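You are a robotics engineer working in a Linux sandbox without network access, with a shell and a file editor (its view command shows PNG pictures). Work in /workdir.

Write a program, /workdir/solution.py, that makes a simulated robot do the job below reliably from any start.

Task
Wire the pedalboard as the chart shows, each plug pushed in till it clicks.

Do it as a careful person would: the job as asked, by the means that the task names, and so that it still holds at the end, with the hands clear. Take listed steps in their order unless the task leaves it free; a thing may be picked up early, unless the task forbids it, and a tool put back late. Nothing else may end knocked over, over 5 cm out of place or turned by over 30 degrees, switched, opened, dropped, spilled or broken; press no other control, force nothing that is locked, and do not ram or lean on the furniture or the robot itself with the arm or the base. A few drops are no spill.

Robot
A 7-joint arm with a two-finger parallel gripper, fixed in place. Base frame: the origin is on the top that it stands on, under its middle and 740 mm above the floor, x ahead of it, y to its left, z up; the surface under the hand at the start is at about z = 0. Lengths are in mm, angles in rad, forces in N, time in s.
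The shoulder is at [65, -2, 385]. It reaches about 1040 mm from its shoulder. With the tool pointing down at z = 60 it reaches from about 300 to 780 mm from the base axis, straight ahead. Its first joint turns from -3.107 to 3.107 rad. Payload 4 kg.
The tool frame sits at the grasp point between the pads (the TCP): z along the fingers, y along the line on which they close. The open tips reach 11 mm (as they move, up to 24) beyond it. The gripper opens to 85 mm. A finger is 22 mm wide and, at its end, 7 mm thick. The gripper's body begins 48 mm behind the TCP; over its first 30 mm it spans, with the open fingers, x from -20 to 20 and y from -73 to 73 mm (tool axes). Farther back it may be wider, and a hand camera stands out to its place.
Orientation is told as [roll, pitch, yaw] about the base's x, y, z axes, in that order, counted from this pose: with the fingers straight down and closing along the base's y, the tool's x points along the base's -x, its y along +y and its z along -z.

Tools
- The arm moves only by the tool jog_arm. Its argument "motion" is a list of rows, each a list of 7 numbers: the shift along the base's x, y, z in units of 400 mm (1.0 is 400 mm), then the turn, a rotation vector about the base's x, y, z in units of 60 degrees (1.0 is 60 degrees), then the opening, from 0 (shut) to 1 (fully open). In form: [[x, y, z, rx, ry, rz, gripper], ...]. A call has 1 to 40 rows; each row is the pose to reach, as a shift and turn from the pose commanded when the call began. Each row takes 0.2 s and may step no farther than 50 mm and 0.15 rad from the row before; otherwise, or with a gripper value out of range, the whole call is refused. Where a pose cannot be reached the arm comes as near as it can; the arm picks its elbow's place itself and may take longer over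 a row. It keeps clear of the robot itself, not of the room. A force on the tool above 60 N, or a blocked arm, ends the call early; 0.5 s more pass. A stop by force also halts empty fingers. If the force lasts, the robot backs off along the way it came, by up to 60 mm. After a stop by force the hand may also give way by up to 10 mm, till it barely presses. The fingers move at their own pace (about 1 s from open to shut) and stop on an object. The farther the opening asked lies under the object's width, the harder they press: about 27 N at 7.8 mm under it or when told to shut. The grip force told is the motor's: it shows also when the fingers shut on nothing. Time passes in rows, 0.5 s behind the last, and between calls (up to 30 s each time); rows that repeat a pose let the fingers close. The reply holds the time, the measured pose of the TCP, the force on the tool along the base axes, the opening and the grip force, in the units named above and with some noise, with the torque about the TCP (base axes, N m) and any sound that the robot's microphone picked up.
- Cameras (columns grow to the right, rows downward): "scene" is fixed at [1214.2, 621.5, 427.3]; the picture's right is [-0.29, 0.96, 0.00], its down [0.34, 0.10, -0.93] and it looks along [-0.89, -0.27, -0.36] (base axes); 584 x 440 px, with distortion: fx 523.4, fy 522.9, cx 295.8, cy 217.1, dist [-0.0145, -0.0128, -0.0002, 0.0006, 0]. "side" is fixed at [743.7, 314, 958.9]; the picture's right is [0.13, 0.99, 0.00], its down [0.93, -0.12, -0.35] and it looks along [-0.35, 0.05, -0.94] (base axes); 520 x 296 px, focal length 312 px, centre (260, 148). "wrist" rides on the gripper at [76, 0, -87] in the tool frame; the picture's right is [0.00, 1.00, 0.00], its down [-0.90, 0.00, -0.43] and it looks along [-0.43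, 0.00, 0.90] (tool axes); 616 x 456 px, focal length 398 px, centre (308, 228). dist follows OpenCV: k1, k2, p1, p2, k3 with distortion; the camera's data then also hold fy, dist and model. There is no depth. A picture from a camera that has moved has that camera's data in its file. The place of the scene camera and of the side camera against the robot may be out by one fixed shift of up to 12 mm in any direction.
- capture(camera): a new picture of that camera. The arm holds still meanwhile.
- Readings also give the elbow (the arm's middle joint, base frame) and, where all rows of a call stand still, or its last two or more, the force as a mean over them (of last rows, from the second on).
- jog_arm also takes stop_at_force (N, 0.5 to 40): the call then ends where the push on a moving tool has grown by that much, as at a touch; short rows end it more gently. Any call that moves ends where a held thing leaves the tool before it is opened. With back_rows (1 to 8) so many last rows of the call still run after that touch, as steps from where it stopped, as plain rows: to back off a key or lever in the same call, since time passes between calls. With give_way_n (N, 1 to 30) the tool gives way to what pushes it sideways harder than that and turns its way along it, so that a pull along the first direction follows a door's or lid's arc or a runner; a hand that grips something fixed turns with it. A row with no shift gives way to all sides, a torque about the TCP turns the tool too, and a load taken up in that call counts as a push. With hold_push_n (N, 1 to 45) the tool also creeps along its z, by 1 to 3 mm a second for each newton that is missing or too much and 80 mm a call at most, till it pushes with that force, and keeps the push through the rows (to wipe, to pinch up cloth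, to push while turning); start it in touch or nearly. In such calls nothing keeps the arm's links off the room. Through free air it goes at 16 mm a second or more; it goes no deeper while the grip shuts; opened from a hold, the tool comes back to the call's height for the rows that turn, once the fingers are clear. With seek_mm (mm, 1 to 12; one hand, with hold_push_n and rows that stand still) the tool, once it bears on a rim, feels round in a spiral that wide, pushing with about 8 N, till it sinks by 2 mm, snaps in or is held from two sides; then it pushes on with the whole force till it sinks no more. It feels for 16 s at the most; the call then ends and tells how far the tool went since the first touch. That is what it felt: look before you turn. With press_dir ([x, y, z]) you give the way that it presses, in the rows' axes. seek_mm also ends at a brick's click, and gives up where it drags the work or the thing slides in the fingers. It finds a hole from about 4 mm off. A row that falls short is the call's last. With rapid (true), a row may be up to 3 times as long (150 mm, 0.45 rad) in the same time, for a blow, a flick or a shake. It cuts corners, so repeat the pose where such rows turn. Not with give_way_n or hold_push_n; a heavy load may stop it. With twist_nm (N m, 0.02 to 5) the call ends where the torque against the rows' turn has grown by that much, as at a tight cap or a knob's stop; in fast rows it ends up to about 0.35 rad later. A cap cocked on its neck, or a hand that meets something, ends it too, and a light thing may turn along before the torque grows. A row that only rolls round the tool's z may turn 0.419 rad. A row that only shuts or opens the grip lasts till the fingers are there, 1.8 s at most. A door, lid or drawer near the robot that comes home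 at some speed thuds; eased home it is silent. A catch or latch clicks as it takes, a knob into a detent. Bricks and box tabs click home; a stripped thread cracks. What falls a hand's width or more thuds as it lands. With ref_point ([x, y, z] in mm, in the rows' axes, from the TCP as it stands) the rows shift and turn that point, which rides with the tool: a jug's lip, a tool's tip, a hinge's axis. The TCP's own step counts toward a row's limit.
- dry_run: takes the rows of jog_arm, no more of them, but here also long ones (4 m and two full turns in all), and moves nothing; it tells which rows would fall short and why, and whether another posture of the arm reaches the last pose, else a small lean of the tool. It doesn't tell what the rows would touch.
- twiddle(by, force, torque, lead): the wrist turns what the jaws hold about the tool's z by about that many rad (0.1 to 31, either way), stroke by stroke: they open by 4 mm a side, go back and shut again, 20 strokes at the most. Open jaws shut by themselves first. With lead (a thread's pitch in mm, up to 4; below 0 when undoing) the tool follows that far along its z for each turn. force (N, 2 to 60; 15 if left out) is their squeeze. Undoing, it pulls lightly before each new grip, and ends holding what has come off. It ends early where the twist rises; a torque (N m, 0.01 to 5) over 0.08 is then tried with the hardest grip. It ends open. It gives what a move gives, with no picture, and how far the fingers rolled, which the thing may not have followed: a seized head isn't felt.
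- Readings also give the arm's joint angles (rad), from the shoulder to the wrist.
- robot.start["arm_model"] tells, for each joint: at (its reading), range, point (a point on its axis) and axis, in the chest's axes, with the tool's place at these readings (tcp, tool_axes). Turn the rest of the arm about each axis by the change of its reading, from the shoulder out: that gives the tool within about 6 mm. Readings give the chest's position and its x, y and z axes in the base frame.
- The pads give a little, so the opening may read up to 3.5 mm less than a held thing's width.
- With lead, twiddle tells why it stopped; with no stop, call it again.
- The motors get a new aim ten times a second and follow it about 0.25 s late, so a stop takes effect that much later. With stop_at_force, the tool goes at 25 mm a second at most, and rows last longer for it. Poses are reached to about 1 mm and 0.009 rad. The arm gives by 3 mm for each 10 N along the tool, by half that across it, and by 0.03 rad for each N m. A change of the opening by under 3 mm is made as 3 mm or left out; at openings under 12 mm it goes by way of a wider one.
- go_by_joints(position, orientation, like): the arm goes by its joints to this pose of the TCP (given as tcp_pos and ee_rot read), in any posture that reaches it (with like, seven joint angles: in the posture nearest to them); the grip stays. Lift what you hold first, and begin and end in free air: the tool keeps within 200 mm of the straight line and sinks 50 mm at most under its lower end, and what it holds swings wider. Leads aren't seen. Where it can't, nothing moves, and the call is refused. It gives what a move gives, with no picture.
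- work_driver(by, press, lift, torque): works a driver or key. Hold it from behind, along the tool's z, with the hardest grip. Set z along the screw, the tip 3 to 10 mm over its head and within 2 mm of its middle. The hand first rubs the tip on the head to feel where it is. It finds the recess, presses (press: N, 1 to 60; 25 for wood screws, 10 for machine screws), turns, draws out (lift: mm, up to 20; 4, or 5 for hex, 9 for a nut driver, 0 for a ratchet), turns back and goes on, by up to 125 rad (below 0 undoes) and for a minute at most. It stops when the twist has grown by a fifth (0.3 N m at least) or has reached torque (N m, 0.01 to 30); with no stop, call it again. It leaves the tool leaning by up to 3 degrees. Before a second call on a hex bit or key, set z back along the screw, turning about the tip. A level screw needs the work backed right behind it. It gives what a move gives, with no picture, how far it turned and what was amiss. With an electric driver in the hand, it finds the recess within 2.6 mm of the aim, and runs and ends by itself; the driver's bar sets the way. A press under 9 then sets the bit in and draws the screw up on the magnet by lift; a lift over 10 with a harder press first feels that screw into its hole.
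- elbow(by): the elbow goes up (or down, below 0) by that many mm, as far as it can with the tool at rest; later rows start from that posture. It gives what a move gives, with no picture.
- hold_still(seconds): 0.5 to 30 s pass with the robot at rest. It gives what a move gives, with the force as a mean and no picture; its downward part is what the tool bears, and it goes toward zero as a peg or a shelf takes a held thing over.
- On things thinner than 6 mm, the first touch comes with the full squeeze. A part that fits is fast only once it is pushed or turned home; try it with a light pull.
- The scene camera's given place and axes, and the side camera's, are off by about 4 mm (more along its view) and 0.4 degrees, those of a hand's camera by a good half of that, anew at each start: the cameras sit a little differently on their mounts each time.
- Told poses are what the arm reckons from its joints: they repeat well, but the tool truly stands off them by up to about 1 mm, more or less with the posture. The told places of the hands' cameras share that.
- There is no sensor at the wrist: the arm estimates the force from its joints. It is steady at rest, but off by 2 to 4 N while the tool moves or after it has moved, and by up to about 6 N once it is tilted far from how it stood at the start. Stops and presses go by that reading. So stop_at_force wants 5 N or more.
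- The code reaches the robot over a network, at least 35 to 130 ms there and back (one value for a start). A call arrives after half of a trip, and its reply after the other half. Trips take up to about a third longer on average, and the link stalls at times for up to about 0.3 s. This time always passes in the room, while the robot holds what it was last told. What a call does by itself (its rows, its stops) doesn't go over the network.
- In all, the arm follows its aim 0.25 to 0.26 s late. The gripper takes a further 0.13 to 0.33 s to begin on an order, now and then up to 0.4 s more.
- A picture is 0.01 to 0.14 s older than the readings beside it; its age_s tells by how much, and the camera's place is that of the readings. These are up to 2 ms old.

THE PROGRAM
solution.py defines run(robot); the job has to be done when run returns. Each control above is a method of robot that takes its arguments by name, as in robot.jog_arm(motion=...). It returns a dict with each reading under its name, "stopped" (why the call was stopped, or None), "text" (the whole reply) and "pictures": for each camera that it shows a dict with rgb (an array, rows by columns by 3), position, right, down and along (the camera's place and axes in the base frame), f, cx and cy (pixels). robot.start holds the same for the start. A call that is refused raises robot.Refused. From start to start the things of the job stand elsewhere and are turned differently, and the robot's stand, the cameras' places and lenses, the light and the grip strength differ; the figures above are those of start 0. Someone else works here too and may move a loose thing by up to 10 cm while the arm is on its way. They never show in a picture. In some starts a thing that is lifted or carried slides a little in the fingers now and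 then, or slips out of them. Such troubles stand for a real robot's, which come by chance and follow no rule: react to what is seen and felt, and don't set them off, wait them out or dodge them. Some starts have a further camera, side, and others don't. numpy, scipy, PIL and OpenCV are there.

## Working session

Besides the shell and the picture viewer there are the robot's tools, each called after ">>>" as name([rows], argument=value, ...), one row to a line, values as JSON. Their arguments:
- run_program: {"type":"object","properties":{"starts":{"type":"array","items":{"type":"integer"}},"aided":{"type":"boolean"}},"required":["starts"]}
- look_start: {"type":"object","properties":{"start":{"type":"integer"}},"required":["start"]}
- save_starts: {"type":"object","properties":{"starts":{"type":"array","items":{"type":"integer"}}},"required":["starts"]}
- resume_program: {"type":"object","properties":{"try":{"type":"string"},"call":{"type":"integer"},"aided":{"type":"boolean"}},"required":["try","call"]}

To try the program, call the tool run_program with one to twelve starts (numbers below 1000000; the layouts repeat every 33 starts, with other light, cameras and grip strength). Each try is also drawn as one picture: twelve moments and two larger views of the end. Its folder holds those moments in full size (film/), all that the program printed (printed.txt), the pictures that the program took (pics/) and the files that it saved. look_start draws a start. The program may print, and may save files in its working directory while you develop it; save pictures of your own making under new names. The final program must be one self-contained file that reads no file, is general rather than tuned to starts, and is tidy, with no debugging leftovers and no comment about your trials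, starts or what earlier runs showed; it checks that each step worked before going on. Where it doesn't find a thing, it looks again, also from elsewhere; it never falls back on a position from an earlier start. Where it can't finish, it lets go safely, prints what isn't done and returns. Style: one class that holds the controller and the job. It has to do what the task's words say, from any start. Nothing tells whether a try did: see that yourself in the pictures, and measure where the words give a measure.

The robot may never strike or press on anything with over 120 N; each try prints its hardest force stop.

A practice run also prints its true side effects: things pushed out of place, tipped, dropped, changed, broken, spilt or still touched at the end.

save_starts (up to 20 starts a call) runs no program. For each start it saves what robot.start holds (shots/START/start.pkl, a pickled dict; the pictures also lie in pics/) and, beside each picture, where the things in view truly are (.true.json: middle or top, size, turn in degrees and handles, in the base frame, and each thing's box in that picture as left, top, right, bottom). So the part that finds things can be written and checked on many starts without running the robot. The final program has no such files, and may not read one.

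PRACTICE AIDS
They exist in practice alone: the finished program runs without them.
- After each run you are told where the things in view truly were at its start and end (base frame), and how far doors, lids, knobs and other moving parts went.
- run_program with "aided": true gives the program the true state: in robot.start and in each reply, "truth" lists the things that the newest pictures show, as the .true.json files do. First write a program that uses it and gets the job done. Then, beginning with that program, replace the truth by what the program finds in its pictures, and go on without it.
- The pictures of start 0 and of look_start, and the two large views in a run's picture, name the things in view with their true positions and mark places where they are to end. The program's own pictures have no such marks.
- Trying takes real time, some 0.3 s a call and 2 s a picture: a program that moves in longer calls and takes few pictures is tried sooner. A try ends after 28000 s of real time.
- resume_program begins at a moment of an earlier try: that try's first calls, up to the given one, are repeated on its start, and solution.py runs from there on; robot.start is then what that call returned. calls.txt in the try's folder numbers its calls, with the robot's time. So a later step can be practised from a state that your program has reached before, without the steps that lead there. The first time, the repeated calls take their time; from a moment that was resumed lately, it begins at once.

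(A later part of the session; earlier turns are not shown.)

```bash
cd /workdir && sed -n 1,420p core.py
```

```text
"""Wires a pedalboard as its chart shows, guided by the wrist camera.

Lengths are in mm and angles in rad. The board frame (u, n, z) has its origin on the table under
the middle of the pedals' front faces: u runs along the row of pedals and n into the jacks.
A plug's own axis counts from the middle of its barrel towards the tip of its pin.
"""
import itertools

import cv2
import numpy as np
from scipy.optimize import least_squares
from scipy.spatial.transform import Rotation

UP = np.array([0., 0., 1.])
AHEAD = np.array([0., 1., 0.])
DEG = np.pi / 180

# The arm and the hand (tool frame).
TOOL_DOWN = np.diag([-1., 1., -1.])
WRIST = np.array([0., 0., -309.5])
CAMERA = np.array([76., 0., -87.])
WRIST_REACH = (265., 714.)
TIPS = 24.3
OPEN = 85.

# The pedals and the leads.
SLOTS = (np.arange(6) - 2.5) * 82
JACKS = (SLOTS[:, None] + [-18, 18]).ravel()
JACK_Z = 44.
PIN = 30.
TIP = 49.
LYING_Z = 7.
PEDAL_HUES = {'red': (-14, 12, .55), 'orange': (18, 38, .62), 'green': (105, 170, .33),
              'blue': (192, 232, .38), 'purple': (248, 300, .3)}
PEDAL_COLOURS = (*PEDAL_HUES, 'white')
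LEAD_HUES = {'red': (-25, 16), 'yellow': (30, 65), 'green': (80, 175), 'blue': (190, 255)}
LEAD_COLOURS = (*LEAD_HUES, 'white')
LEAD_SIGNALS = {'red': (1.5, -1.1, 0), 'yellow': (.3, 1.2, -1.1), 'green': (-1.3, 1.9, 0), 'blue': (-1.1, 0, 1.6),
                'white': (.6, .6, .6)}

# Places to grip a plug, with their cost. Only those on the barrel serve to plug it in.
PLACES = ((-3, 0), (-7, .2), (1, .3), (-10, .6), (-30, 5.5), (34, 5))
CORD_COST = 9
# Ways to hold the tool: forward lean, roll, extra room from the shoulder, opening; cost.
STANCES = [(lean * DEG, roll, margin, opening, a + b + c) for lean, a in ((10, 0), (3, .4), (24, 3), (34, 4))
           for roll, margin, b in ((0, 0, 0), (0, 40, .9), (-12, 0, 1.5), (12, 0, 1.5), (-22, 0, 2.5), (22, 0, 2.5))
           for opening, c in ((23, 0), (18, .7))]
# Ways in: where the fingers come down (along, across) before they brush hanging cords aside; cost.
ENTRIES = [(0, 0, 0)] + [(side * a, side * b, cost) for side in (-1, 1) for a, b, cost in (
    (0, 12, .6), (0, 23, 1), (0, 34, 1.5), (12, 0, 1), (23, 0, 1.6), (34, 0, 2.2))]
BRUSH_Z = 19.


def turn(vector):
    return Rotation.from_rotvec(vector).as_matrix()


def rotvec(matrix):
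    return Rotation.from_matrix(matrix).as_rotvec()


def wrap(angle):
    return (angle + np.pi) % (2 * np.pi) - np.pi


def heading(angle):
    return np.stack([np.cos(angle), np.sin(angle), np.zeros_like(angle)], -1)


def unit(vector):
    return vector / np.linalg.norm(vector, axis=-1, keepdims=True)


def ramp(x, low, high):
    return np.clip((x - low) / (high - low), 0, 1)


def grid(*axes):
    return np.stack(np.meshgrid(*axes, indexing='ij'), -1).reshape(-1, len(axes)).astype(float)


def radius(place):
    """Radius of a plug at a place on its axis: pin, barrel, boot or cord."""
    return np.select([place > 19.3, place > -19, place > -35.3], [3.2, 7., 4.7 + (place + 19) * .095], 2.5)


def pitch(plug):
    """How far a loose plug (u, n, z, heading) points down: one whose cord holds it up rests on its tip."""
    return np.arcsin((plug[2] - 3.2) / TIP) if plug[2] > LYING_Z + 3 else 0.


def climb(score, starts, steps, scales):
    """Hill-climbs every row of starts; returns the rows and their scores, the best first."""
    moves = grid(*[[0, -1, 1]] * starts.shape[1]) * steps
    for scale in scales:
        trials = starts[:, None] + scale * moves
        scores = score(trials.reshape(-1, starts.shape[1])).reshape(len(starts), -1)
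        starts, scores = trials[np.arange(len(starts)), scores.argmax(1)], scores.max(1)
    order = np.argsort(-scores)
    return starts[order], scores[order]


class Wiring:
    """The controller and the job."""

    def __init__(self, robot):
        self.robot = robot
        self.reply = robot.start
        self.aim = self.pose()
        self.opening = OPEN
        self.shoulder = np.array(robot.start['chest position']) + [robot.start['arm_model']['point'][0][0], 0, 0]
        self.mount = np.zeros(6)    # shift and turn of the wrist camera from its told place
        self.board = None           # x, y and yaw of the board frame
        self.pedals = None          # colour of each pedal, from the left
        self.tint = None            # colour cast of the bare table
        self.heard = []
        self.lying = {}             # lead colour: its loose plugs as last seen, rows of u, n, z, heading
        self.plugged = {}           # jack: colour of the plug whose pin is in it
        self.clicked = set()
        self.hold = None            # the held plug in the tool frame: x, y, z of its barrel, and its tilt

    # ---- Frames and motion

    def world(self, points, board=None):
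        x, y, yaw = self.board if board is None else board
        return np.asarray(points, float) @ turn(UP * yaw).T + [x, y, 0]

    def local(self, points):
        x, y, yaw = self.board
        return (np.asarray(points, float) - [x, y, 0]) @ turn(UP * yaw)

    def pose(self):
        attitude = Rotation.from_euler('xyz', self.reply['ee_rot']).as_matrix() @ TOOL_DOWN
        return np.array(self.reply['tcp_pos'], float), attitude

    def note(self, reply):
        if 'tcp_pos' in reply:
            self.reply = reply
        if reply.get('heard'):
            self.heard.append(str(reply['heard']))
        return reply

    @staticmethod
    def rows(steps):
        return [[*map(float, shift / 400), *map(float, spin / (60 * DEG)), float(opening / OPEN)]
                for shift, spin, opening in steps]

    def jog(self, steps, **options):
        """Sends (shift, turn, opening) steps, counted from the commanded pose; False if they were stopped."""
        self.opening = steps[-1][2]
        return not self.note(self.robot.jog_arm(motion=self.rows(steps), **options))['stopped']

    def reachable(self, position, attitude, above=100):
        """Whether the arm can come down to a pose from so far above."""
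        spin = rotvec(attitude @ self.aim[1].T)
        steps = [(position + height * UP - self.aim[0], spin, 23) for height in (above, 0)]
        return 'row 2' not in str(self.note(self.robot.dry_run(motion=self.rows(steps))).get('would fall short'))

    def nudge(self, shift, step, **options):
        count = int(max(1, np.ceil(np.linalg.norm(shift) / step)))
        self.aim = self.aim[0] + shift, self.aim[1]
        return self.jog([(shift * (i + 1) / count, 0 * UP, self.opening) for i in range(count)], **options)

    def grip(self, opening):
        self.jog([(0 * UP, 0 * UP, opening)])

    def move(self, *legs, **options):
        """Goes along legs of (position, attitude, opening, longest step); True if it arrived."""
        path = []
        position, attitude = self.aim
        for goal, goal_attitude, opening, step in legs:
            spin = rotvec(goal_attitude @ attitude.T)
            count = int(max(1, np.ceil(np.linalg.norm(goal - position) / step), np.ceil(np.linalg.norm(spin) / .14)))
            path += [(position + (goal - position) * share, turn(spin * share) @ attitude, opening)
                     for share in np.arange(1, count + 1) / count]
            position, attitude = goal, goal_attitude
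        while path:
            (start, start_attitude), steps = self.aim, []
            while path and len(steps) < 40 and np.linalg.norm(rotvec(path[0][1] @ start_attitude.T)) < 2.8:
                position, attitude, opening = path.pop(0)
                steps.append((position - start, rotvec(attitude @ start_attitude.T), opening))
            self.aim = position, attitude
            if not self.jog(steps, **options):
                self.aim = self.pose()
                return False
        reached, reached_attitude = self.pose()
        slack, twist = reached - position, rotvec(reached_attitude @ attitude.T)
        self.aim = (position + slack * (1 - 1 / max(np.linalg.norm(slack), 1)),
                    turn(twist * (1 - .01 / max(np.linalg.norm(twist), .01))) @ attitude)
        return np.linalg.norm(slack) < 6 and np.linalg.norm(twist) < .08

    def attitude(self, point, way, lean, carried, roll=0, margin=0):
        """Tool attitude for a heading and a forward lean, as near the roll (degrees) as the arm's reach allows."""
        ahead = heading(self.board[2] + way)
        upright = turn(np.cross(ahead, UP) * lean) @ turn(UP * (self.board[2] + way)) @ TOOL_DOWN
        rolls = np.array(sorted(range(-40, 41), key=lambda angle: abs(angle - roll))) * DEG
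        attitudes = turn(rolls[:, None] * ahead) @ upright
        reach = np.linalg.norm(self.world(point) + attitudes @ (WRIST - carried) - self.shoulder, axis=1)
        return attitudes[np.argmin(abs(reach - np.clip(reach, WRIST_REACH[0] + margin, WRIST_REACH[1])))]

    def leg(self, point, way=90 * DEG, lean=0., carried=0 * UP, opening=OPEN, step=48):
        """The leg that takes a point of the tool frame to a point of the board frame."""
        attitude = self.attitude(point, way, lean, carried)
        return self.world(point) - attitude @ carried, attitude, opening, step

    def travel(self, leg):
        """Goes through free air, by way of another posture where the straight way is barred."""
        if self.move(leg):
            return
        try:
            angles = Rotation.from_matrix(leg[1] @ TOOL_DOWN).as_euler('xyz')
            self.note(self.robot.go_by_joints(position=leg[0].tolist(), orientation=angles.tolist()))
            self.aim = self.pose()
        except self.robot.Refused:
            pass

    def withdraw(self):
        """Draws the fingers up out of the cords, and shakes off one that clings."""
        for sway in (0, 12, -24, 12):
            position, attitude = self.aim
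            back = attitude[:, 2] / attitude[2, 2]
            goal = position + sway * attitude[:, 1] + back * max(122 - position[2], 0)
            if self.move((goal, attitude, self.opening, 8), stop_at_force=9):
                return True
            self.nudge(-8 * UP * (self.aim[0][2] > 60), 8)
            self.grip(self.opening + 6)
        return False

    # ---- Cameras

    def look(self):
        view = dict(self.note(self.robot.capture(camera='wrist'))['pictures']['wrist'], tool=self.pose())
        position, attitude = view['tool']
        tips = np.interp(self.reply['grip_width'], [20, OPEN], [TIPS, 12])
        view['clear_rows'] = int(self.project(view, position + attitude @ [11, 0, tips])[1]) - 3
        return view

    def frame(self, view, mount=None):
        centre, axes = np.array(view['position']), np.array([view['right'], view['down'], view['along']])
        if 'tool' not in view:
            return centre, axes
        mount = self.mount if mount is None else mount
        return centre + mount[:3] @ axes, turn(mount[3:]) @ axes

    def project(self, view, points, mount=None):
        centre, axes = self.frame(view, mount)
        rays = (points - centre) @ axes.T
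        depth = np.maximum(rays[..., 2], 1.)
        x, y = rays[..., 0] / depth, rays[..., 1] / depth
        if 'dist' in view:
            k1, k2, p1, p2, k3 = view['dist']
            r = np.minimum(x * x + y * y, 1.5)
            x, y = x * k + 2 * p1 * x * y + p2 * (r + 2 * x * x), y * k + 2 * p2 * x * y + p1 * (r + 2 * y * y)
        return np.stack([view['cx'] + view['f'] * x, view['cy'] + view.get('fy', view['f']) * y], -1)

    def sample(self, view, image, points, mode=cv2.INTER_LINEAR, outside=0):
        """The image's values at a table of points of the base frame."""
        pixels = self.project(view, points).astype(np.float32)
        return np.concatenate([cv2.remap(image, part[..., 0], part[..., 1], mode, borderValue=outside)
                               for part in np.array_split(pixels, len(pixels) // 30000 + 1)])

    def in_sight(self, view, points):
        pixels = self.project(view, points)
        return ((pixels > 1) & (pixels < [view['rgb'].shape[1] - 2, view['clear_rows']])).all(-1)

    # ---- The board and the chart

    def paints(self, view):
        """Labels each pixel: 0 nothing, then the pedal colours in their order, then 7 for dark."""
        if 'paints' not in view:
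            hue, saturation, value = cv2.split(cv2.cvtColor(view['rgb'].astype(np.float32) / 255, cv2.COLOR_RGB2HSV))
            value = value / np.percentile(value, 90)
            labels = np.zeros(hue.shape, np.uint8)
            labels[value < .4] = 7
            labels[(saturation < .25) & (value > .7)] = 6
            for k, (low, high, least) in enumerate(PEDAL_HUES.values()):
                labels[((hue - low) % 360 < high - low) & (saturation > least) & (value > (.45 if k < 2 else .25))] = k + 1
            view['paints'] = labels
        return view['paints']

    def pedal_shares(self, view, boards, spots):
        """For each board pose and pedal, the share of the given spots that shows each label."""
        u, n, z = (np.array(spots, float) + SLOTS[:, None, None] * [1, 0, 0]).reshape(-1, 3).T
        x, y, yaw = boards.T[..., None]
        points = np.stack(np.broadcast_arrays(x + np.cos(yaw) * u - np.sin(yaw) * n,
                                              y + np.sin(yaw) * u + np.cos(yaw) * n, z), -1)
        labels = self.sample(view, self.paints(view), points, cv2.INTER_NEAREST).reshape(len(boards), len(SLOTS), -1)
        return np.stack([(labels == k).mean(-1) for k in range(1, 8)], -1)

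    def search_board(self, view):
        """Finds six pedals of different colours on a dark plank; returns the pose, its merit and the colours."""
        def merit(boards, body, plank):
            return (self.pedal_shares(view, boards, body)[..., :6].max(1).sum(-1)
                    + .5 * self.pedal_shares(view, boards, plank)[..., 6].sum(-1))

        labels = self.paints(view)
        coloured = cv2.dilate(((labels > 0) & (labels < 6)).astype(np.uint8), np.ones((9, 9), np.uint8))
        places = grid(np.arange(-900, 1000, 14), np.arange(-950, 950, 14), [50])
        places = places[(self.sample(view, coloured, places[:, None], cv2.INTER_NEAREST)[:, 0] > 0)
                        & (np.hypot(*places[:, :2].T) < 1000)]
        boards = (places[:, None] * [1, 1, 0] + np.arange(0, 360, 4)[:, None] * DEG * UP).reshape(-1, 3)
        to_camera = view['position'][:2] - boards[:, :2]
        boards = boards[to_camera[:, 0] * np.sin(boards[:, 2]) > to_camera[:, 1] * np.cos(boards[:, 2])]
        if not len(boards):
            return None, 0, None
        rough = np.concatenate([merit(part, [(0, 0, 36), (0, 40, 74), (0, 85, 74)], [(0, 0, 14)])
                                for part in np.array_split(boards, len(boards) // 20000 + 1)])
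        body = np.r_[grid([-29, 0, 29], [0], [31, 45]), grid([-28, 28], [6, 45, 75, 108], [74])]
        boards, merits = climb(lambda trials: merit(trials, body, grid([-35, 0, 35], [0], [10, 20])),
                               boards[np.argsort(-rough)[:40]], [1, 1, .004], (8, 5, 3, 2, 1))
        return boards[0], merits[0], self.pedal_shares(view, boards[:1], body)[0, :, :6].argmax(1)

    def find_jacks(self, view, reach):
        """The empty jacks that show within reach of where they are expected: their numbers and pixels."""
        us = np.arange(-240 - reach, 240 + reach, .5)
        zs = np.arange(JACK_Z - 12 - reach, JACK_Z + 12 + reach, .5)
        face = self.world(np.stack(np.broadcast_arrays(us[None], 0., zs[:, None]), -1))
        pale = np.log(self.sample(view, view['rgb'].min(-1).astype(np.float32), face, cv2.INTER_CUBIC).clip(0) + 25)
        x, y = np.meshgrid(*[np.arange(-18, 19) / 2] * 2)
        r, angle = np.hypot(x, y), np.arctan2(y, x)

        def mean(weights):
            return cv2.filter2D(pale, -1, (weights / weights.sum()).astype(np.float32))

        def summit(before, at, after):
            return .25 * (before - after) / (before - 2 * at + after - 1e-9)

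        band = np.clip(1.6 - abs(r - 5.5), 0, 1)
        whole = np.min([mean(band * (abs(wrap(angle - k * np.pi / 4)) < .45)) for k in range(8)], 0)
        whole -= mean(np.clip(3 - r, 0, 1))
        contrast = mean(band) - mean(np.clip(3.8 - r, 0, 1))
        peaks = (contrast == cv2.dilate(contrast, np.ones((13, 13)))) & (whole > .3)
        rings = np.array([(us[j] + summit(*contrast[i, j - 1:j + 2]), zs[i] + summit(*contrast[i - 1:i + 2, j]),
                           whole[i, j]) for i, j in np.argwhere(peaks[1:-1, 1:-1]) + 1]).reshape(-1, 3)
        best, jacks, chosen = 0, np.zeros(0, int), np.zeros(0, int)
        warps = np.linspace(-.002, .002, 5) * reach
        for (u, z, _), anchor in itertools.product(rings, JACKS):
            if max(abs(u - anchor), abs(z - JACK_Z)) > reach:
                continue
            for slope, stretch in itertools.product(warps, 1 + warps):
                gaps = np.hypot(rings[:, :1] - u - (JACKS - anchor) * stretch, rings[:, 1:2] - z - (JACKS - anchor) * slope)
                hits = np.nonzero(gaps.min(0) < 3.5)[0]
                merit = (rings[gaps.argmin(0)[hits], 2] * (1 - gaps.min(0)[hits] / 7)).sum()
                if merit > best:
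                    best, jacks, chosen = merit, hits, gaps.argmin(0)[hits]
        return jacks, self.project(view, self.world(np.c_[rings[chosen, 0], 0 * chosen, rings[chosen, 1]]))

    def adjust(self, sightings, spread, calibrate=False):
        """Fits the board's pose, and with calibrate the camera's mount too, to (view, jacks, pixels)."""
        centres = np.c_[JACKS, 0 * JACKS, JACK_Z + 0 * JACKS]

        def misfit(x):
            mount = x[3:] if calibrate else self.mount
            parts = [(self.project(view, self.world(centres[jacks], x[:3]), mount) - pixels).ravel() / .6
                     for view, jacks, pixels in sightings]
            return np.concatenate(parts + [(x[:3] - self.board) / [spread, spread, spread / 300],
                                           mount / [2.5, 2.5, 2.5, .005, .005, .005]])

        fit = least_squares(misfit, np.r_[self.board, self.mount] if calibrate else self.board,
                            loss='soft_l1', x_scale='jac').x
        self.board = fit[:3]
        if calibrate:
            self.mount = fit[3:]

    def front_view(self, u, n, z, least_jacks):
        """Finds the board afresh in a picture that takes in the chart too; returns the sighting, or None."""
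        self.travel(self.leg([u, n, z], lean=35 * DEG))
        view = self.look()
        board, merit, pedals = self.search_board(view)
        if merit < 5.5 or (self.pedals is not None and (pedals != self.pedals).any()):
            return None
        self.board = board
        sighting = (view, *self.find_jacks(view, 25))
        self.adjust([sighting], 30)
        if self.pedals is None and (len(set(pedals)) < len(SLOTS) or len(sighting[1]) < least_jacks):
            return None
        self.pedals = pedals
        return sighting

    def find_board(self):
        for place in ((0, -120, 312, 11), (0, -170, 340, 11), (-90, -140, 330, 11), (90, -140, 330, 11), (0, -200, 380, 6)):
            sighting = self.front_view(*place)
            if sighting:
                return sighting
        raise LookupError('the pedalboard was not found')

    def follow_plugs(self, view):
        """Updates the board's pose if the seated plugs in a view show that it has slid."""
        jacks = [jack for jack in self.clicked if self.in_sight(view, self.world([JACKS[jack], -30, JACK_Z]))]
        if len(jacks) < 3:
            return

        def score(slides):
            u, n, yaw = slides.T
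            return np.mean([self.likeness(view, self.plugged[jack], np.c_[
                JACKS[jack] + u, PIN - TIP + n + JACKS[jack] * yaw, JACK_Z + 0 * u, np.pi / 2 + yaw]) for jack in jacks], 0)

        slides = grid(np.arange(-15, 16, 5), np.arange(-25, 26, 5), np.arange(-.09, .1, .03))
        slides, scores = climb(score, slides[np.argsort(-score(slides))[:4]], [1, 1, .006], (3, 2, 1, .5))
        u, n, yaw = slides[0]
        if scores[0] > .4 and np.hypot(u, n + JACKS[jacks] * yaw).max() > 6:
            self.board = self.world([u, n, 0]) + UP * (self.board[2] + yaw)

    def follow_board(self, view):
        """Updates the board's pose from the plugs and jacks in a view; False if it is not near where it was."""
        self.follow_plugs(view)
        jacks, pixels = self.find_jacks(view, 14)
        if len(jacks):
            self.adjust([(view, jacks, pixels)], 5)
        spots = grid([-30, 30], [0], [31, 40, 49, 58, 67])
        seen = self.in_sight(view, self.world(spots[2] + SLOTS[:, None] * [1, 0, 0] + [30, 0, -20]))
        seen &= self.pedals < len(PEDAL_HUES)
        shares = self.pedal_shares(view, self.board[None], spots)[0, np.arange(len(SLOTS)), self.pedals]
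        if seen.any() and shares[seen].mean() < .4:
            return False
        for jack in jacks:
            self.plugged.pop(jack, None)
            self.clicked.discard(jack)
        return True
```

```bash
cd /workdir && sed -n 420,790p core.py
```

```text
        return True

    def read_chart(self, view):
        """The chart's lines as pairs of pedals (from, to), told by the colours of its labels; None if unclear."""
        labels = self.paints(view).copy()
        corners = self.project(view, self.world(grid([-300, 300], [-100, 122], [0, 74])))
        cv2.fillConvexPoly(labels, cv2.convexHull(corners.astype(np.int32)), 0)
        origin, right, behind = self.project(view, self.world([[0, 200, 130], [100, 200, 130], [0, 230, 200]]))
        to_chart = np.linalg.inv(np.c_[right - origin, behind - origin])
        columns = ([], [])
        for colour in range(len(PEDAL_HUES)):
            mask = (labels == colour + 1).astype(np.uint8)
            for operation, size in ((cv2.MORPH_OPEN, 2), (cv2.MORPH_CLOSE, 25), (cv2.MORPH_OPEN, 3)):
                mask = cv2.morphologyEx(mask, operation, np.ones((size, size), np.uint8))
            for outline in cv2.findContours(mask, cv2.RETR_EXTERNAL, cv2.CHAIN_APPROX_SIMPLE)[0]:
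                centre, size, _ = cv2.minAreaRect(outline)
                if 60 < max(size) < 220 and 12 < min(size) < 50 and cv2.contourArea(outline) > .5 * np.prod(size):
                    across, up = to_chart @ (centre - origin)
                    columns[int(across > 0)].append((up, int(np.argmax(self.pedals == colour))))
        white = int(np.argmax(self.pedals == len(PEDAL_HUES)))
        heights = sorted(up for column in columns for up, _ in column)
        rows = [up for up, below in zip(heights, [-np.inf] + heights) if up - below > .22]
        lines = [tuple(next((pedal for up, pedal in column if 0 <= up - row < .25), white) for column in columns)
                 for row in rows]
        chain = list({source for source, _ in lines} - {sink for _, sink in lines})
        for _ in lines:
            chain += [sink for source, sink in lines if [source] == chain[-1:]][:1]
        return lines if sorted(chain) == list(range(len(SLOTS))) and len(lines) == len(SLOTS) - 1 else None

    def spot_board(self):
        """A rough pose of the board, from the fixed cameras or else by looking round with the wrist camera."""
        def views():
            yield from (dict(self.robot.start['pictures'][camera]) for camera in ('scene', 'side')
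                        if camera in self.robot.start['pictures'])
            for bearing in np.array([45, 5, -35, 85]) * DEG:
                way = bearing + 70 * DEG
                attitude = turn(np.cross(heading(way), UP) * 15 * DEG) @ turn(UP * way) @ TOOL_DOWN
                self.travel((520 * heading(bearing - 10 * DEG) + 430 * UP, attitude, OPEN, 48))
                yield self.look()

        for view in views():
            board, merit, _ = self.search_board(view)
            if merit > 6:
                return board
        raise LookupError('the pedalboard was not found')

    def survey(self):
        """Finds the board, calibrates the wrist camera on its jacks and returns the pairs of jacks to join."""
        self.board = self.spot_board()

        def bearing(point):
            return np.arctan2(*(point - self.shoulder)[1::-1])

        start, attitude = self.aim
        start, goal = np.r_[start[:2], max(start[2], 330)], self.world([-40, -120, 330])
        spin = wrap(self.board[2] + np.pi / 2 - self.reply['ee_rot'][2])
        spin = min((spin + k * 2 * np.pi for k in (-1, 0, 1)),
                   key=lambda angle: abs(self.reply['joint angles'][6] + angle - bearing(goal) + bearing(start)))
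        self.move(*[(start + (goal - start) * min(1, i / 2), turn(UP * spin * i / 4) @ attitude, OPEN, 48)
                    for i in range(5)])

        sightings = [self.find_board()]
        lines = self.read_chart(sightings[0][0])
        for place in ((0, -110, 312), (60, -130, 330), (-60, -130, 330), (0, -70, 300)):
            if lines is None:
                self.travel(self.leg(place, lean=49 * DEG))
                lines = self.read_chart(self.look())
        if lines is None:
            raise LookupError('the chart could not be read')
        for u, n, z, lean, way in ((110, -75, 190, 5, 115), (60, -110, 130, 40, 65),
                                   (-60, -110, 130, 40, 115), (-110, -75, 190, 5, 65)):
            self.travel(self.leg([u, n, z], way * DEG, lean * DEG))
            view = self.look()
            sightings.append((view, *self.find_jacks(view, 12)))
            self.adjust(sightings, 30, calibrate=True)
        return [tuple(sorted((2 * source + 1, 2 * sink))) for source, sink in lines]

    # ---- Seeing plugs

    def masks(self, view):
        """Soft masks of the leads' colours and of the black boots, judged against the table."""
        if 'masks' in view:
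            return view['masks']
        rgb = cv2.GaussianBlur(view['rgb'].astype(np.float32), (0, 0), .7)
        log = np.log(rgb + 8)
        light = log.mean(-1)
        tint = log - light[..., None]
        table = tint[:view['clear_rows']:4, ::4].reshape(-1, 3)
        if self.tint is None:
            spots = self.world(grid(np.arange(-250, 250, 5), np.arange(-250, -20, 5), [0]))
            self.tint = np.median(self.sample(view, tint, spots[self.in_sight(view, spots)][None])[0], 0)
        tint -= np.median(np.r_[table[np.linalg.norm(table - self.tint, axis=1) < .1], [self.tint]], 0).astype(np.float32)

        def surround(image, zero, gain):
            return (cv2.medianBlur(((image - zero) * gain).clip(0, 255).astype(np.uint8), 91) / gain + zero).astype(np.float32)

        cool = tint[..., 2] - tint[..., 0]
        cool -= surround(cool, 0, 500).clip(0, .08)
        light -= surround(light, 3.5, 100)
        vivid = ramp(np.linalg.norm(tint, axis=-1), .22, .4)
        hue = cv2.cvtColor(rgb / 255, cv2.COLOR_RGB2HSV)[..., 0]
        masks = {colour: vivid * ((hue - low) % 360 < high - low) for colour, (low, high) in LEAD_HUES.items()}
        masks['white'] = cv2.morphologyEx((1 - vivid) * ramp(cool, .035, .08) * ramp(light, -.3, -.05),
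                                          cv2.MORPH_OPEN, np.ones((3, 3), np.uint8))
        masks['leads'] = np.max(list(masks.values()), 0)
        masks['black'] = (1 - vivid) * ramp(-light, .35, .7) * ramp(cool, -.05, .05)
        view['masks'] = {name: mask[:view['clear_rows']] for name, mask in masks.items()}
        return view['masks']

    def likeness(self, view, colour, plugs):
        """How well each plug (u, n, z, heading) matches the view, up to 1; other leads may cross it."""
        masks = self.masks(view)
        centre, axis = self.world(plugs[:, :3])[:, None], heading(plugs[:, 3] + self.board[2])[:, None]
        across = unit(np.cross(axis, self.frame(view)[0] - centre))
        facing = np.cross(across, axis)

        def share(name, spots, hidden=0.):
            along, aside = spots[:, :1], spots[:, 1:]
            points = centre + along * axis + aside * across + np.sqrt((radius(along) ** 2 - aside ** 2).clip(0)) * facing
            found = self.sample(view, masks[name], points).mean(1)
            if hidden:
                found /= 1 - .8 * self.sample(view, masks['leads'] - masks[colour], points).mean(1).clip(0, hidden)
            return found

        barrel = share(colour, grid([-17.5, -12, -6, 0, 6, 12, 17.5], [-5.5, 0, 5.5]), .45)
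        beside = share(colour, np.r_[grid([-15, -5, 5, 15], [-8.5, 8.5]), grid([24], [-5, 0, 5]),
                                     grid([-25], [-6.5, 6.5]), grid([-21], [0])])
        boot = share('black', grid([-21, -25, -29, -33], [-2, 0, 2]), .6)
        return (barrel - .7 * beside) * (.45 + .35 * boot + .2 * share(colour, grid([-38, -42], [0]), .6))

    def find_plugs(self, view, colour):
        """The plugs of one colour that lie on the table in a view, from the left."""
        places = grid(np.arange(-440, 440, 4), np.arange(-400, 60, 4), [LYING_Z])
        places = places[self.in_sight(view, self.world(places)) & ((places[:, 1] < -8) | (abs(places[:, 0]) > 265))]
        filled = self.sample(view, self.masks(view)[colour], self.world(places[:, None] + grid([-4, 0, 4], [-4, 0, 4], [0])))
        places = places[filled.mean(1) > .45][:800]
        if not len(places):
            return []

        def score(trials):
            return self.likeness(view, colour, np.insert(trials, 2, LYING_Z, 1))

        trials = (places[:, None] * [1, 1, 0] + np.arange(0, 360, 12)[:, None] * DEG * UP).reshape(-1, 3)
        trials, scores = climb(score, trials[np.argsort(-score(trials))[:90]], [1, 1, .035], (2.5, 1.5, 1, .6, .4))
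        camera, plugs = self.local(self.frame(view)[0]), []
        for u, n, way in trials[scores > .42]:
            raised = camera + ([u, n, LYING_Z] - camera) * (camera[2] - JACK_Z) / (camera[2] - LYING_Z)
            in_jack = any(own == colour and abs(raised[0] - JACKS[jack]) < 9 and raised[1] > -52
                          for jack, own in self.plugged.items())
            whole = self.in_sight(view, self.world([u, n, LYING_Z] + heading(way) * [[-34], [34]])).all()
            if whole and not in_jack and all(np.hypot(u - plug[0], n - plug[1]) > 13 for plug in plugs):
                plugs.append(np.array([u, n, LYING_Z, way]))
        return sorted(plugs[:self.loose_count(colour)], key=lambda plug: plug[0])

    def loose_count(self, colour):
        return 2 - list(self.plugged.values()).count(colour)

    def overview(self, u, n=-180, z=320):
        """Looks down on the leads and the jacks, and keeps track of both."""
        for _ in range(2):
            self.travel(self.leg([u, n, 0], carried=CAMERA + z * UP))
            view = self.look()
            if self.follow_board(view):
                break
            self.find_board()
        for colour in LEAD_COLOURS:
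            plugs = self.find_plugs(view, colour) if self.loose_count(colour) else []
            if len(plugs) == self.loose_count(colour) or (plugs and colour not in self.lying):
                self.lying[colour] = plugs
        return view

    def locate(self, colour, side):
        """Finds the lead's leftmost (0) or rightmost (-1) loose plug; returns it with two views of it, or None."""
        def beside(plug):
            nearer = np.linalg.norm((self.world(plug[:3]) - self.shoulder)[:2]) > 520
            toward = np.sign(self.local(self.shoulder)[0] - plug[0])
            return plug[0] + 130 * (toward if nearer else -toward), min(plug[1] - 70, -160)

        places = [beside(plug) for plug in self.lying.get(colour, [])[::side or 1][:1]]
        found = []
        for place in places + [(0, -180, 400), (-170, -150), (150, -170), (0, -300, 380), (-230, -70, 300)]:
            wide = self.overview(*place)
            found = max(self.find_plugs(wide, colour), found, key=len)
            if len(found) >= self.loose_count(colour):
                break
        if not found:
            return None
        self.lying[colour] = found
        plug = found[side]
        ends = self.world(plug[:3] + heading(plug[3]) * [[-45], [25]])
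        if abs(self.local(wide['position'])[0] - plug[0]) < 80 or not self.in_sight(wide, ends).all():
            wide = self.overview(*beside(plug))
        self.travel(self.leg(plug[:3], carried=CAMERA + [-72, 0, 208]))
        top = self.look()
        near = [other for other in self.find_plugs(top, colour) if np.hypot(*(other - plug)[:2]) < 14]
        plugs, scores = climb(lambda trials: self.likeness(top, colour, trials) + self.likeness(wide, colour, trials)
                              - .02 * abs(trials[:, 2] - LYING_Z) - (trials[:, 2] < LYING_Z),
                              np.array(near + [plug]), [1, 1, 2, .035], (2, 2, 1, 1, .5, .3))
        if scores[0] < .8 or self.likeness(top, colour, plugs[:1])[0] < .3:
            return None
        return plugs[0], (wide, top)

    def trace_cord(self, view, colour, plug):
        """Places (u, n, z, heading) on the cord behind a plug, where it shows in a view from above."""
        masks = self.masks(view)
        bends = np.repeat(grid(*[np.linspace(-.3, .3, 13)] * 3), 4, 1)
        ways = plug[3] + bends.cumsum(1)
        points = np.r_[plug[:2], LYING_Z] - 36 * heading(plug[3]) - 6 * heading(ways).cumsum(1)
        shown = self.sample(view, np.maximum(masks[colour], .4 * masks['leads']), self.world(points))
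        best = np.argmax(shown.mean(1) - .3 * abs(bends).mean(1))
        return np.c_[points[best], ways[best]][shown[best] > .6]

    def jack_gap(self, view, jack):
        """How far the plug in a jack stands off its seat, or None if it doesn't show."""
        gaps = np.arange(-4, 28, .5)
        scores = np.max([self.likeness(view, self.plugged[jack], grid([JACKS[jack] + aside], PIN - TIP - gaps, [JACK_Z], [np.pi / 2]))
                         for aside in (-1, 0, 1)], 0)
        return gaps[scores > .93 * scores.max()].mean() if scores.max() > .4 else None

    def fit_held(self, view, colour):
        """Fits the held plug's outline to a view and updates the hold; returns how well it matches, up to 1."""
        position, attitude = view['tool']
        image = np.sqrt(view['rgb'].astype(np.float32))
        rims = [(place, angle * fan, size) for place, size, fan in ((-35.3, 2.5, 12), (-19, 4.7, 12), (19.3, 6.5, 22))
                for angle in range(-2, 3)]
        sides = grid([-33, -31, -29, -27, -25, -17, -15.5, 10, 13, 16], [-90, 90])
        place, angle, size = np.r_[rims, np.c_[sides, radius(sides[:, 0])]].T[..., None]
        is_rim = abs(angle) < 90
        signals = np.where(~is_rim & (place < -19), LEAD_SIGNALS['white'],
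                           np.where(place == -19, 1, -1) * LEAD_SIGNALS[colour])
        offsets = np.arange(-12, 12.1, .15)

        def outline(hold):
            centre, axis = position + attitude @ hold[:3], attitude @ [-np.cos(hold[3]), 0, np.sin(hold[3])]
            across = unit(np.cross(axis, self.frame(view)[0] - centre))
            points = centre + place * axis + size * (np.sin(angle * DEG) * across + np.cos(angle * DEG) * np.cross(across, axis))
            return points, np.where(is_rim, axis, np.sign(angle) * across)

        def edges(points, ways):
            profiles = self.sample(view, image, points[:, None] + offsets[:, None] * ways[:, None])
            return (cv2.GaussianBlur(np.gradient(profiles, axis=1), (0, 1), 1.6) * signals[:, None]).sum(-1).clip(0)

        def agreed(strengths):
            return offsets[cv2.blur(cv2.dilate(strengths, np.ones((1, 9))).prod(0)[None], (9, 1)).argmax()]

        results = []
        for tilt in (0, -.08, .08, -.16, .16, -.26, .26):
            hold = self.hold + [0, 0, 0, tilt]
            points, ways = outline(hold)
            hold[:3] += agreed(np.sqrt(edges(points, ways)[:15]).reshape(3, 5, -1).mean(1)) * ways[0] @ attitude
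            points, ways = outline(hold)
            boot = edges(points, ways)[15:25].reshape(5, 2, -1).mean(0) * (abs(offsets) < 4)
            hold[:3] += agreed(np.array([boot[0], boot[1, ::-1]])) * ways[15] @ attitude
            for reach in (1.5, .8, .6):
                points, ways = outline(hold)
                strength = edges(points, ways)
                near = (strength * np.exp(-.5 * (offsets / reach) ** 2)).argmax(1)[:, None] + np.arange(-4, 5)
                near = near.clip(0, len(offsets) - 1)
                peaks = np.take_along_axis(strength, near, 1) + 1e-3
                found = self.project(view, points + np.average(offsets[near], 1, peaks ** 4)[:, None] * ways)
                normals = unit(self.project(view, points + ways) - self.project(view, points))
                weights = ramp(peaks[:, 4], .02, .1) * np.where(is_rim[:, 0], ramp(peaks[:, 4] / (strength.max(1) + 1e-3), 0, .5), 1)

                def misfit(trial):
                    gaps = 2 * weights * ((self.project(view, outline(trial)[0]) - found) * normals).sum(1)
                    return np.r_[gaps / (1 + gaps ** 2 / 4) ** .3, (trial - self.hold) / [8, 2, 1, .06]]

                fit = least_squares(misfit, hold, x_scale=[1, 1, 1, .02])
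                hold = fit.x
            match = (weights * np.exp(-.5 * (fit.fun[:-4] / 1.5) ** 2)).reshape(7, 5).mean(1)
            results.append((match[:3].prod() ** .33 * (1 + match[3:].mean()) / 2 - .2 * abs(hold[3] - self.hold[3]), hold))
        match, self.hold = max(results, key=lambda result: result[0])
        return match

    def held_colours(self, view, spots):
        """For each vivid lead colour, which of the spots (along, aside) on the held plug show it."""
        position, attitude = view['tool']
        axes = np.array([[-np.cos(self.hold[3]), 0, np.sin(self.hold[3])], [0, 1, 0]])
        points = position + (self.hold[:3] + spots @ axes) @ attitude.T
        rgb = self.sample(view, cv2.GaussianBlur(view['rgb'].astype(np.float32), (0, 0), 1), points)
        hue, saturation, value = cv2.split(cv2.cvtColor(rgb / 255, cv2.COLOR_RGB2HSV))
        return {colour: ((hue - low) % 360 < high - low) & (value > .1) & (saturation > (.35 if low > 70 else .5))
                for colour, (low, high) in LEAD_HUES.items()}

    def fouled(self, view, colour, jack):
        """Whether the held plug is another lead's, or another lead's cord lies across its pin."""
        barrel = self.held_colours(view, grid([-16, -14, -12], [-3, 0, 3])[None])
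        pin = self.held_colours(view, grid(np.arange(25, 50), np.arange(-4, 5)).reshape(25, 9, 2))
        pedal = PEDAL_COLOURS[self.pedals[jack // 2]]
        alike = {pedal, 'red', 'yellow'} if pedal == 'orange' else {pedal}
        return any(barrel[other].mean() > .6 or (other not in alike and (pin[other].mean(1) > .75).sum() > 1)
                   for other in LEAD_HUES if other != colour)

    def faces(self, view, jack):
        """Updates the board's pose from a close view; True if the pedal ahead has the jack's colour."""
        jacks, pixels = self.find_jacks(view, 9)
        if len(jacks):
            self.adjust([(view, jacks, pixels)], 4)
        spots = self.world(grid(JACKS[jack] + np.array([-7, 7]), [0], JACK_Z + np.array([-6, 6])))
        rgb = np.median(self.sample(view, view['rgb'], spots[None])[0], 0).astype(np.float32)
        hue, saturation, _ = cv2.cvtColor(rgb[None, None] / 255, cv2.COLOR_RGB2HSV)[0, 0]
        colour = PEDAL_COLOURS[self.pedals[jack // 2]]
        if colour not in PEDAL_HUES:
            return saturation < .4
        low, high, _ = PEDAL_HUES[colour]
        return (hue - low + 12) % 360 < high - low + 24

    # ---- Picking and laying down

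    def clutter(self, view, colour, plug, cord):
        """Mask of everything in a view that is not table, less the given plug and the stretch of cord behind it."""
        masks = self.masks(view)

        def stripe(plug, start, end, size):
            axis = heading(plug[3])
            ring = grid([-1, 0, 1], [-1, 0, 1], [-1, 0, 1])
            ring = unit(ring[ring.any(1)]) * size
            points = np.concatenate([plug[:3] + axis * place + ring for place in (start, end)])
            mask = np.zeros(masks['black'].shape, np.float32)
            return cv2.fillConvexPoly(mask, cv2.convexHull(np.rint(self.project(view, self.world(points))).astype(np.int32)), 1)

        own = np.max([stripe(plug, -17, 17, 9.5), stripe(plug, -42, 48, 6.5)] + [stripe(spot, -3, 3, 6.5) for spot in cord], 0)
        pin = stripe(plug, 20, 48, 6.5)
        foreign = np.max([masks[other] * (1 - pin * (other == 'white')) for other in LEAD_COLOURS if other != colour], 0)
        parts = [foreign, np.maximum(masks[colour], masks['black'] * .8) * (1 - own)]
        parts += [stripe(other, 22, 46, 3.2) for plugs in self.lying.values() for other in plugs
                  if np.hypot(*(other - plug)[:2]) > 13]
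        return cv2.GaussianBlur(ramp(np.max(parts, 0), .3, .8), (0, 0), 1)

    def collides(self, position, attitude, opening):
        """Whether the fingers or the hand would meet the board or a plug in a jack."""
        x, y, height = grid([-1, 0, 1], np.linspace(-1, 1, 13), np.arange(0, 100, 6)).T
        x = x * np.interp(height, [37, 45, 70, 100], [11, 14, 20, 25])
        y = y * (opening / 2 + np.interp(height, [0, 25, 45, 58, 100], [7, 14, 31, 31, 40]))
        u, n, z = self.local(position + np.c_[x, y, TIPS - height] @ attitude.T).T
        by_plug = (abs(u[:, None] - JACKS[list(self.plugged)]) < 9).any(1)
        return ((abs(u) < 258) & (n > -2) & (z < 88) | by_plug & (n > -55) & (abs(z - JACK_Z) < 9)).any()

    def plan_grip(self, plug, cord, occupied, failed):
        """Chooses the grip and the way in that keep the fingers clearest of other plugs and cords."""
        axis = np.r_[heading(plug[3]) * np.cos(pitch(plug)) - UP * np.sin(pitch(plug)), 0]
        holds = [(place, plug + place * axis, float(radius(np.array(place))), cost) for place, cost in PLACES]
        holds += [('cord', spot, 2.5, CORD_COST) for spot in cord[1::2]]
        grips = []
        for (place, spot, size, cost), (lean, roll, margin, opening, extra) in itertools.product(holds, STANCES):
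            attitude = self.attitude(spot[:3], spot[3], lean - pitch(plug), 21 * UP, roll, margin)

            def lowest(half_width):
                return 11 * abs(attitude[2, 0]) + (half_width + 7) * abs(attitude[2, 1])

            opening -= 1.4 * (7 - size)
            depth = min((spot[2] - .3 - lowest(size)) / -attitude[2, 2], 10)
            position = self.world(spot[:3]) - (TIPS - depth) * attitude[:, 2]
            bite = depth + 8 * abs(np.tan(lean))
            firm = size == 7 and bite > 2.2 and lean < 20 * DEG
            cost += extra + 4 * ramp(-bite, -4.5, 1) + 2 * (size == 7 and not firm) + 10 * (place == 'cord') * lean
            cost += 60 * any(self.collides(position - back * attitude[:, 2], attitude, opening) for back in (0, 20))
            reach = np.linalg.norm(position + attitude @ WRIST - self.shoulder)
            cost += .5 * abs(reach - np.clip(reach, WRIST_REACH[0] - 5, WRIST_REACH[1] + 5))
            beside = opening / 2 + np.array([.5, 3.5, 6.5])
            pads = grid(np.linspace(-11, 11, 7), np.r_[-beside, beside], TIPS - np.array([3, 9]))
            cost += 40 * occupied(position + pads.reshape(-1, 2, 3) @ attitude.T).max(1).mean()
            grips.append(dict(cost=cost, place=place, axis=heading(self.board[2] + spot[3]), stance=(lean, roll, margin),
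                              position=position, attitude=attitude, opening=opening, firm=firm, width=2 * size,
                              rest=lowest(opening / 2) - lowest(size)))
        plans = []
        for grip, (along, aside, detour) in itertools.product(sorted(grips, key=lambda grip: grip['cost'])[:140], ENTRIES):
            place, attitude, opening = grip['place'], grip['attitude'], grip['opening']
            entry = along * grip['axis'] + aside * np.cross(UP, grip['axis'])
            column = grid(np.linspace(-13, 13, 8), np.linspace(-1, 1, 11) * (opening / 2 + 7), TIPS - np.arange(21, 52, 6))
            hanging = occupied(grip['position'] + entry + column.reshape(-1, 6, 3) @ attitude.T).max(1).mean()
```

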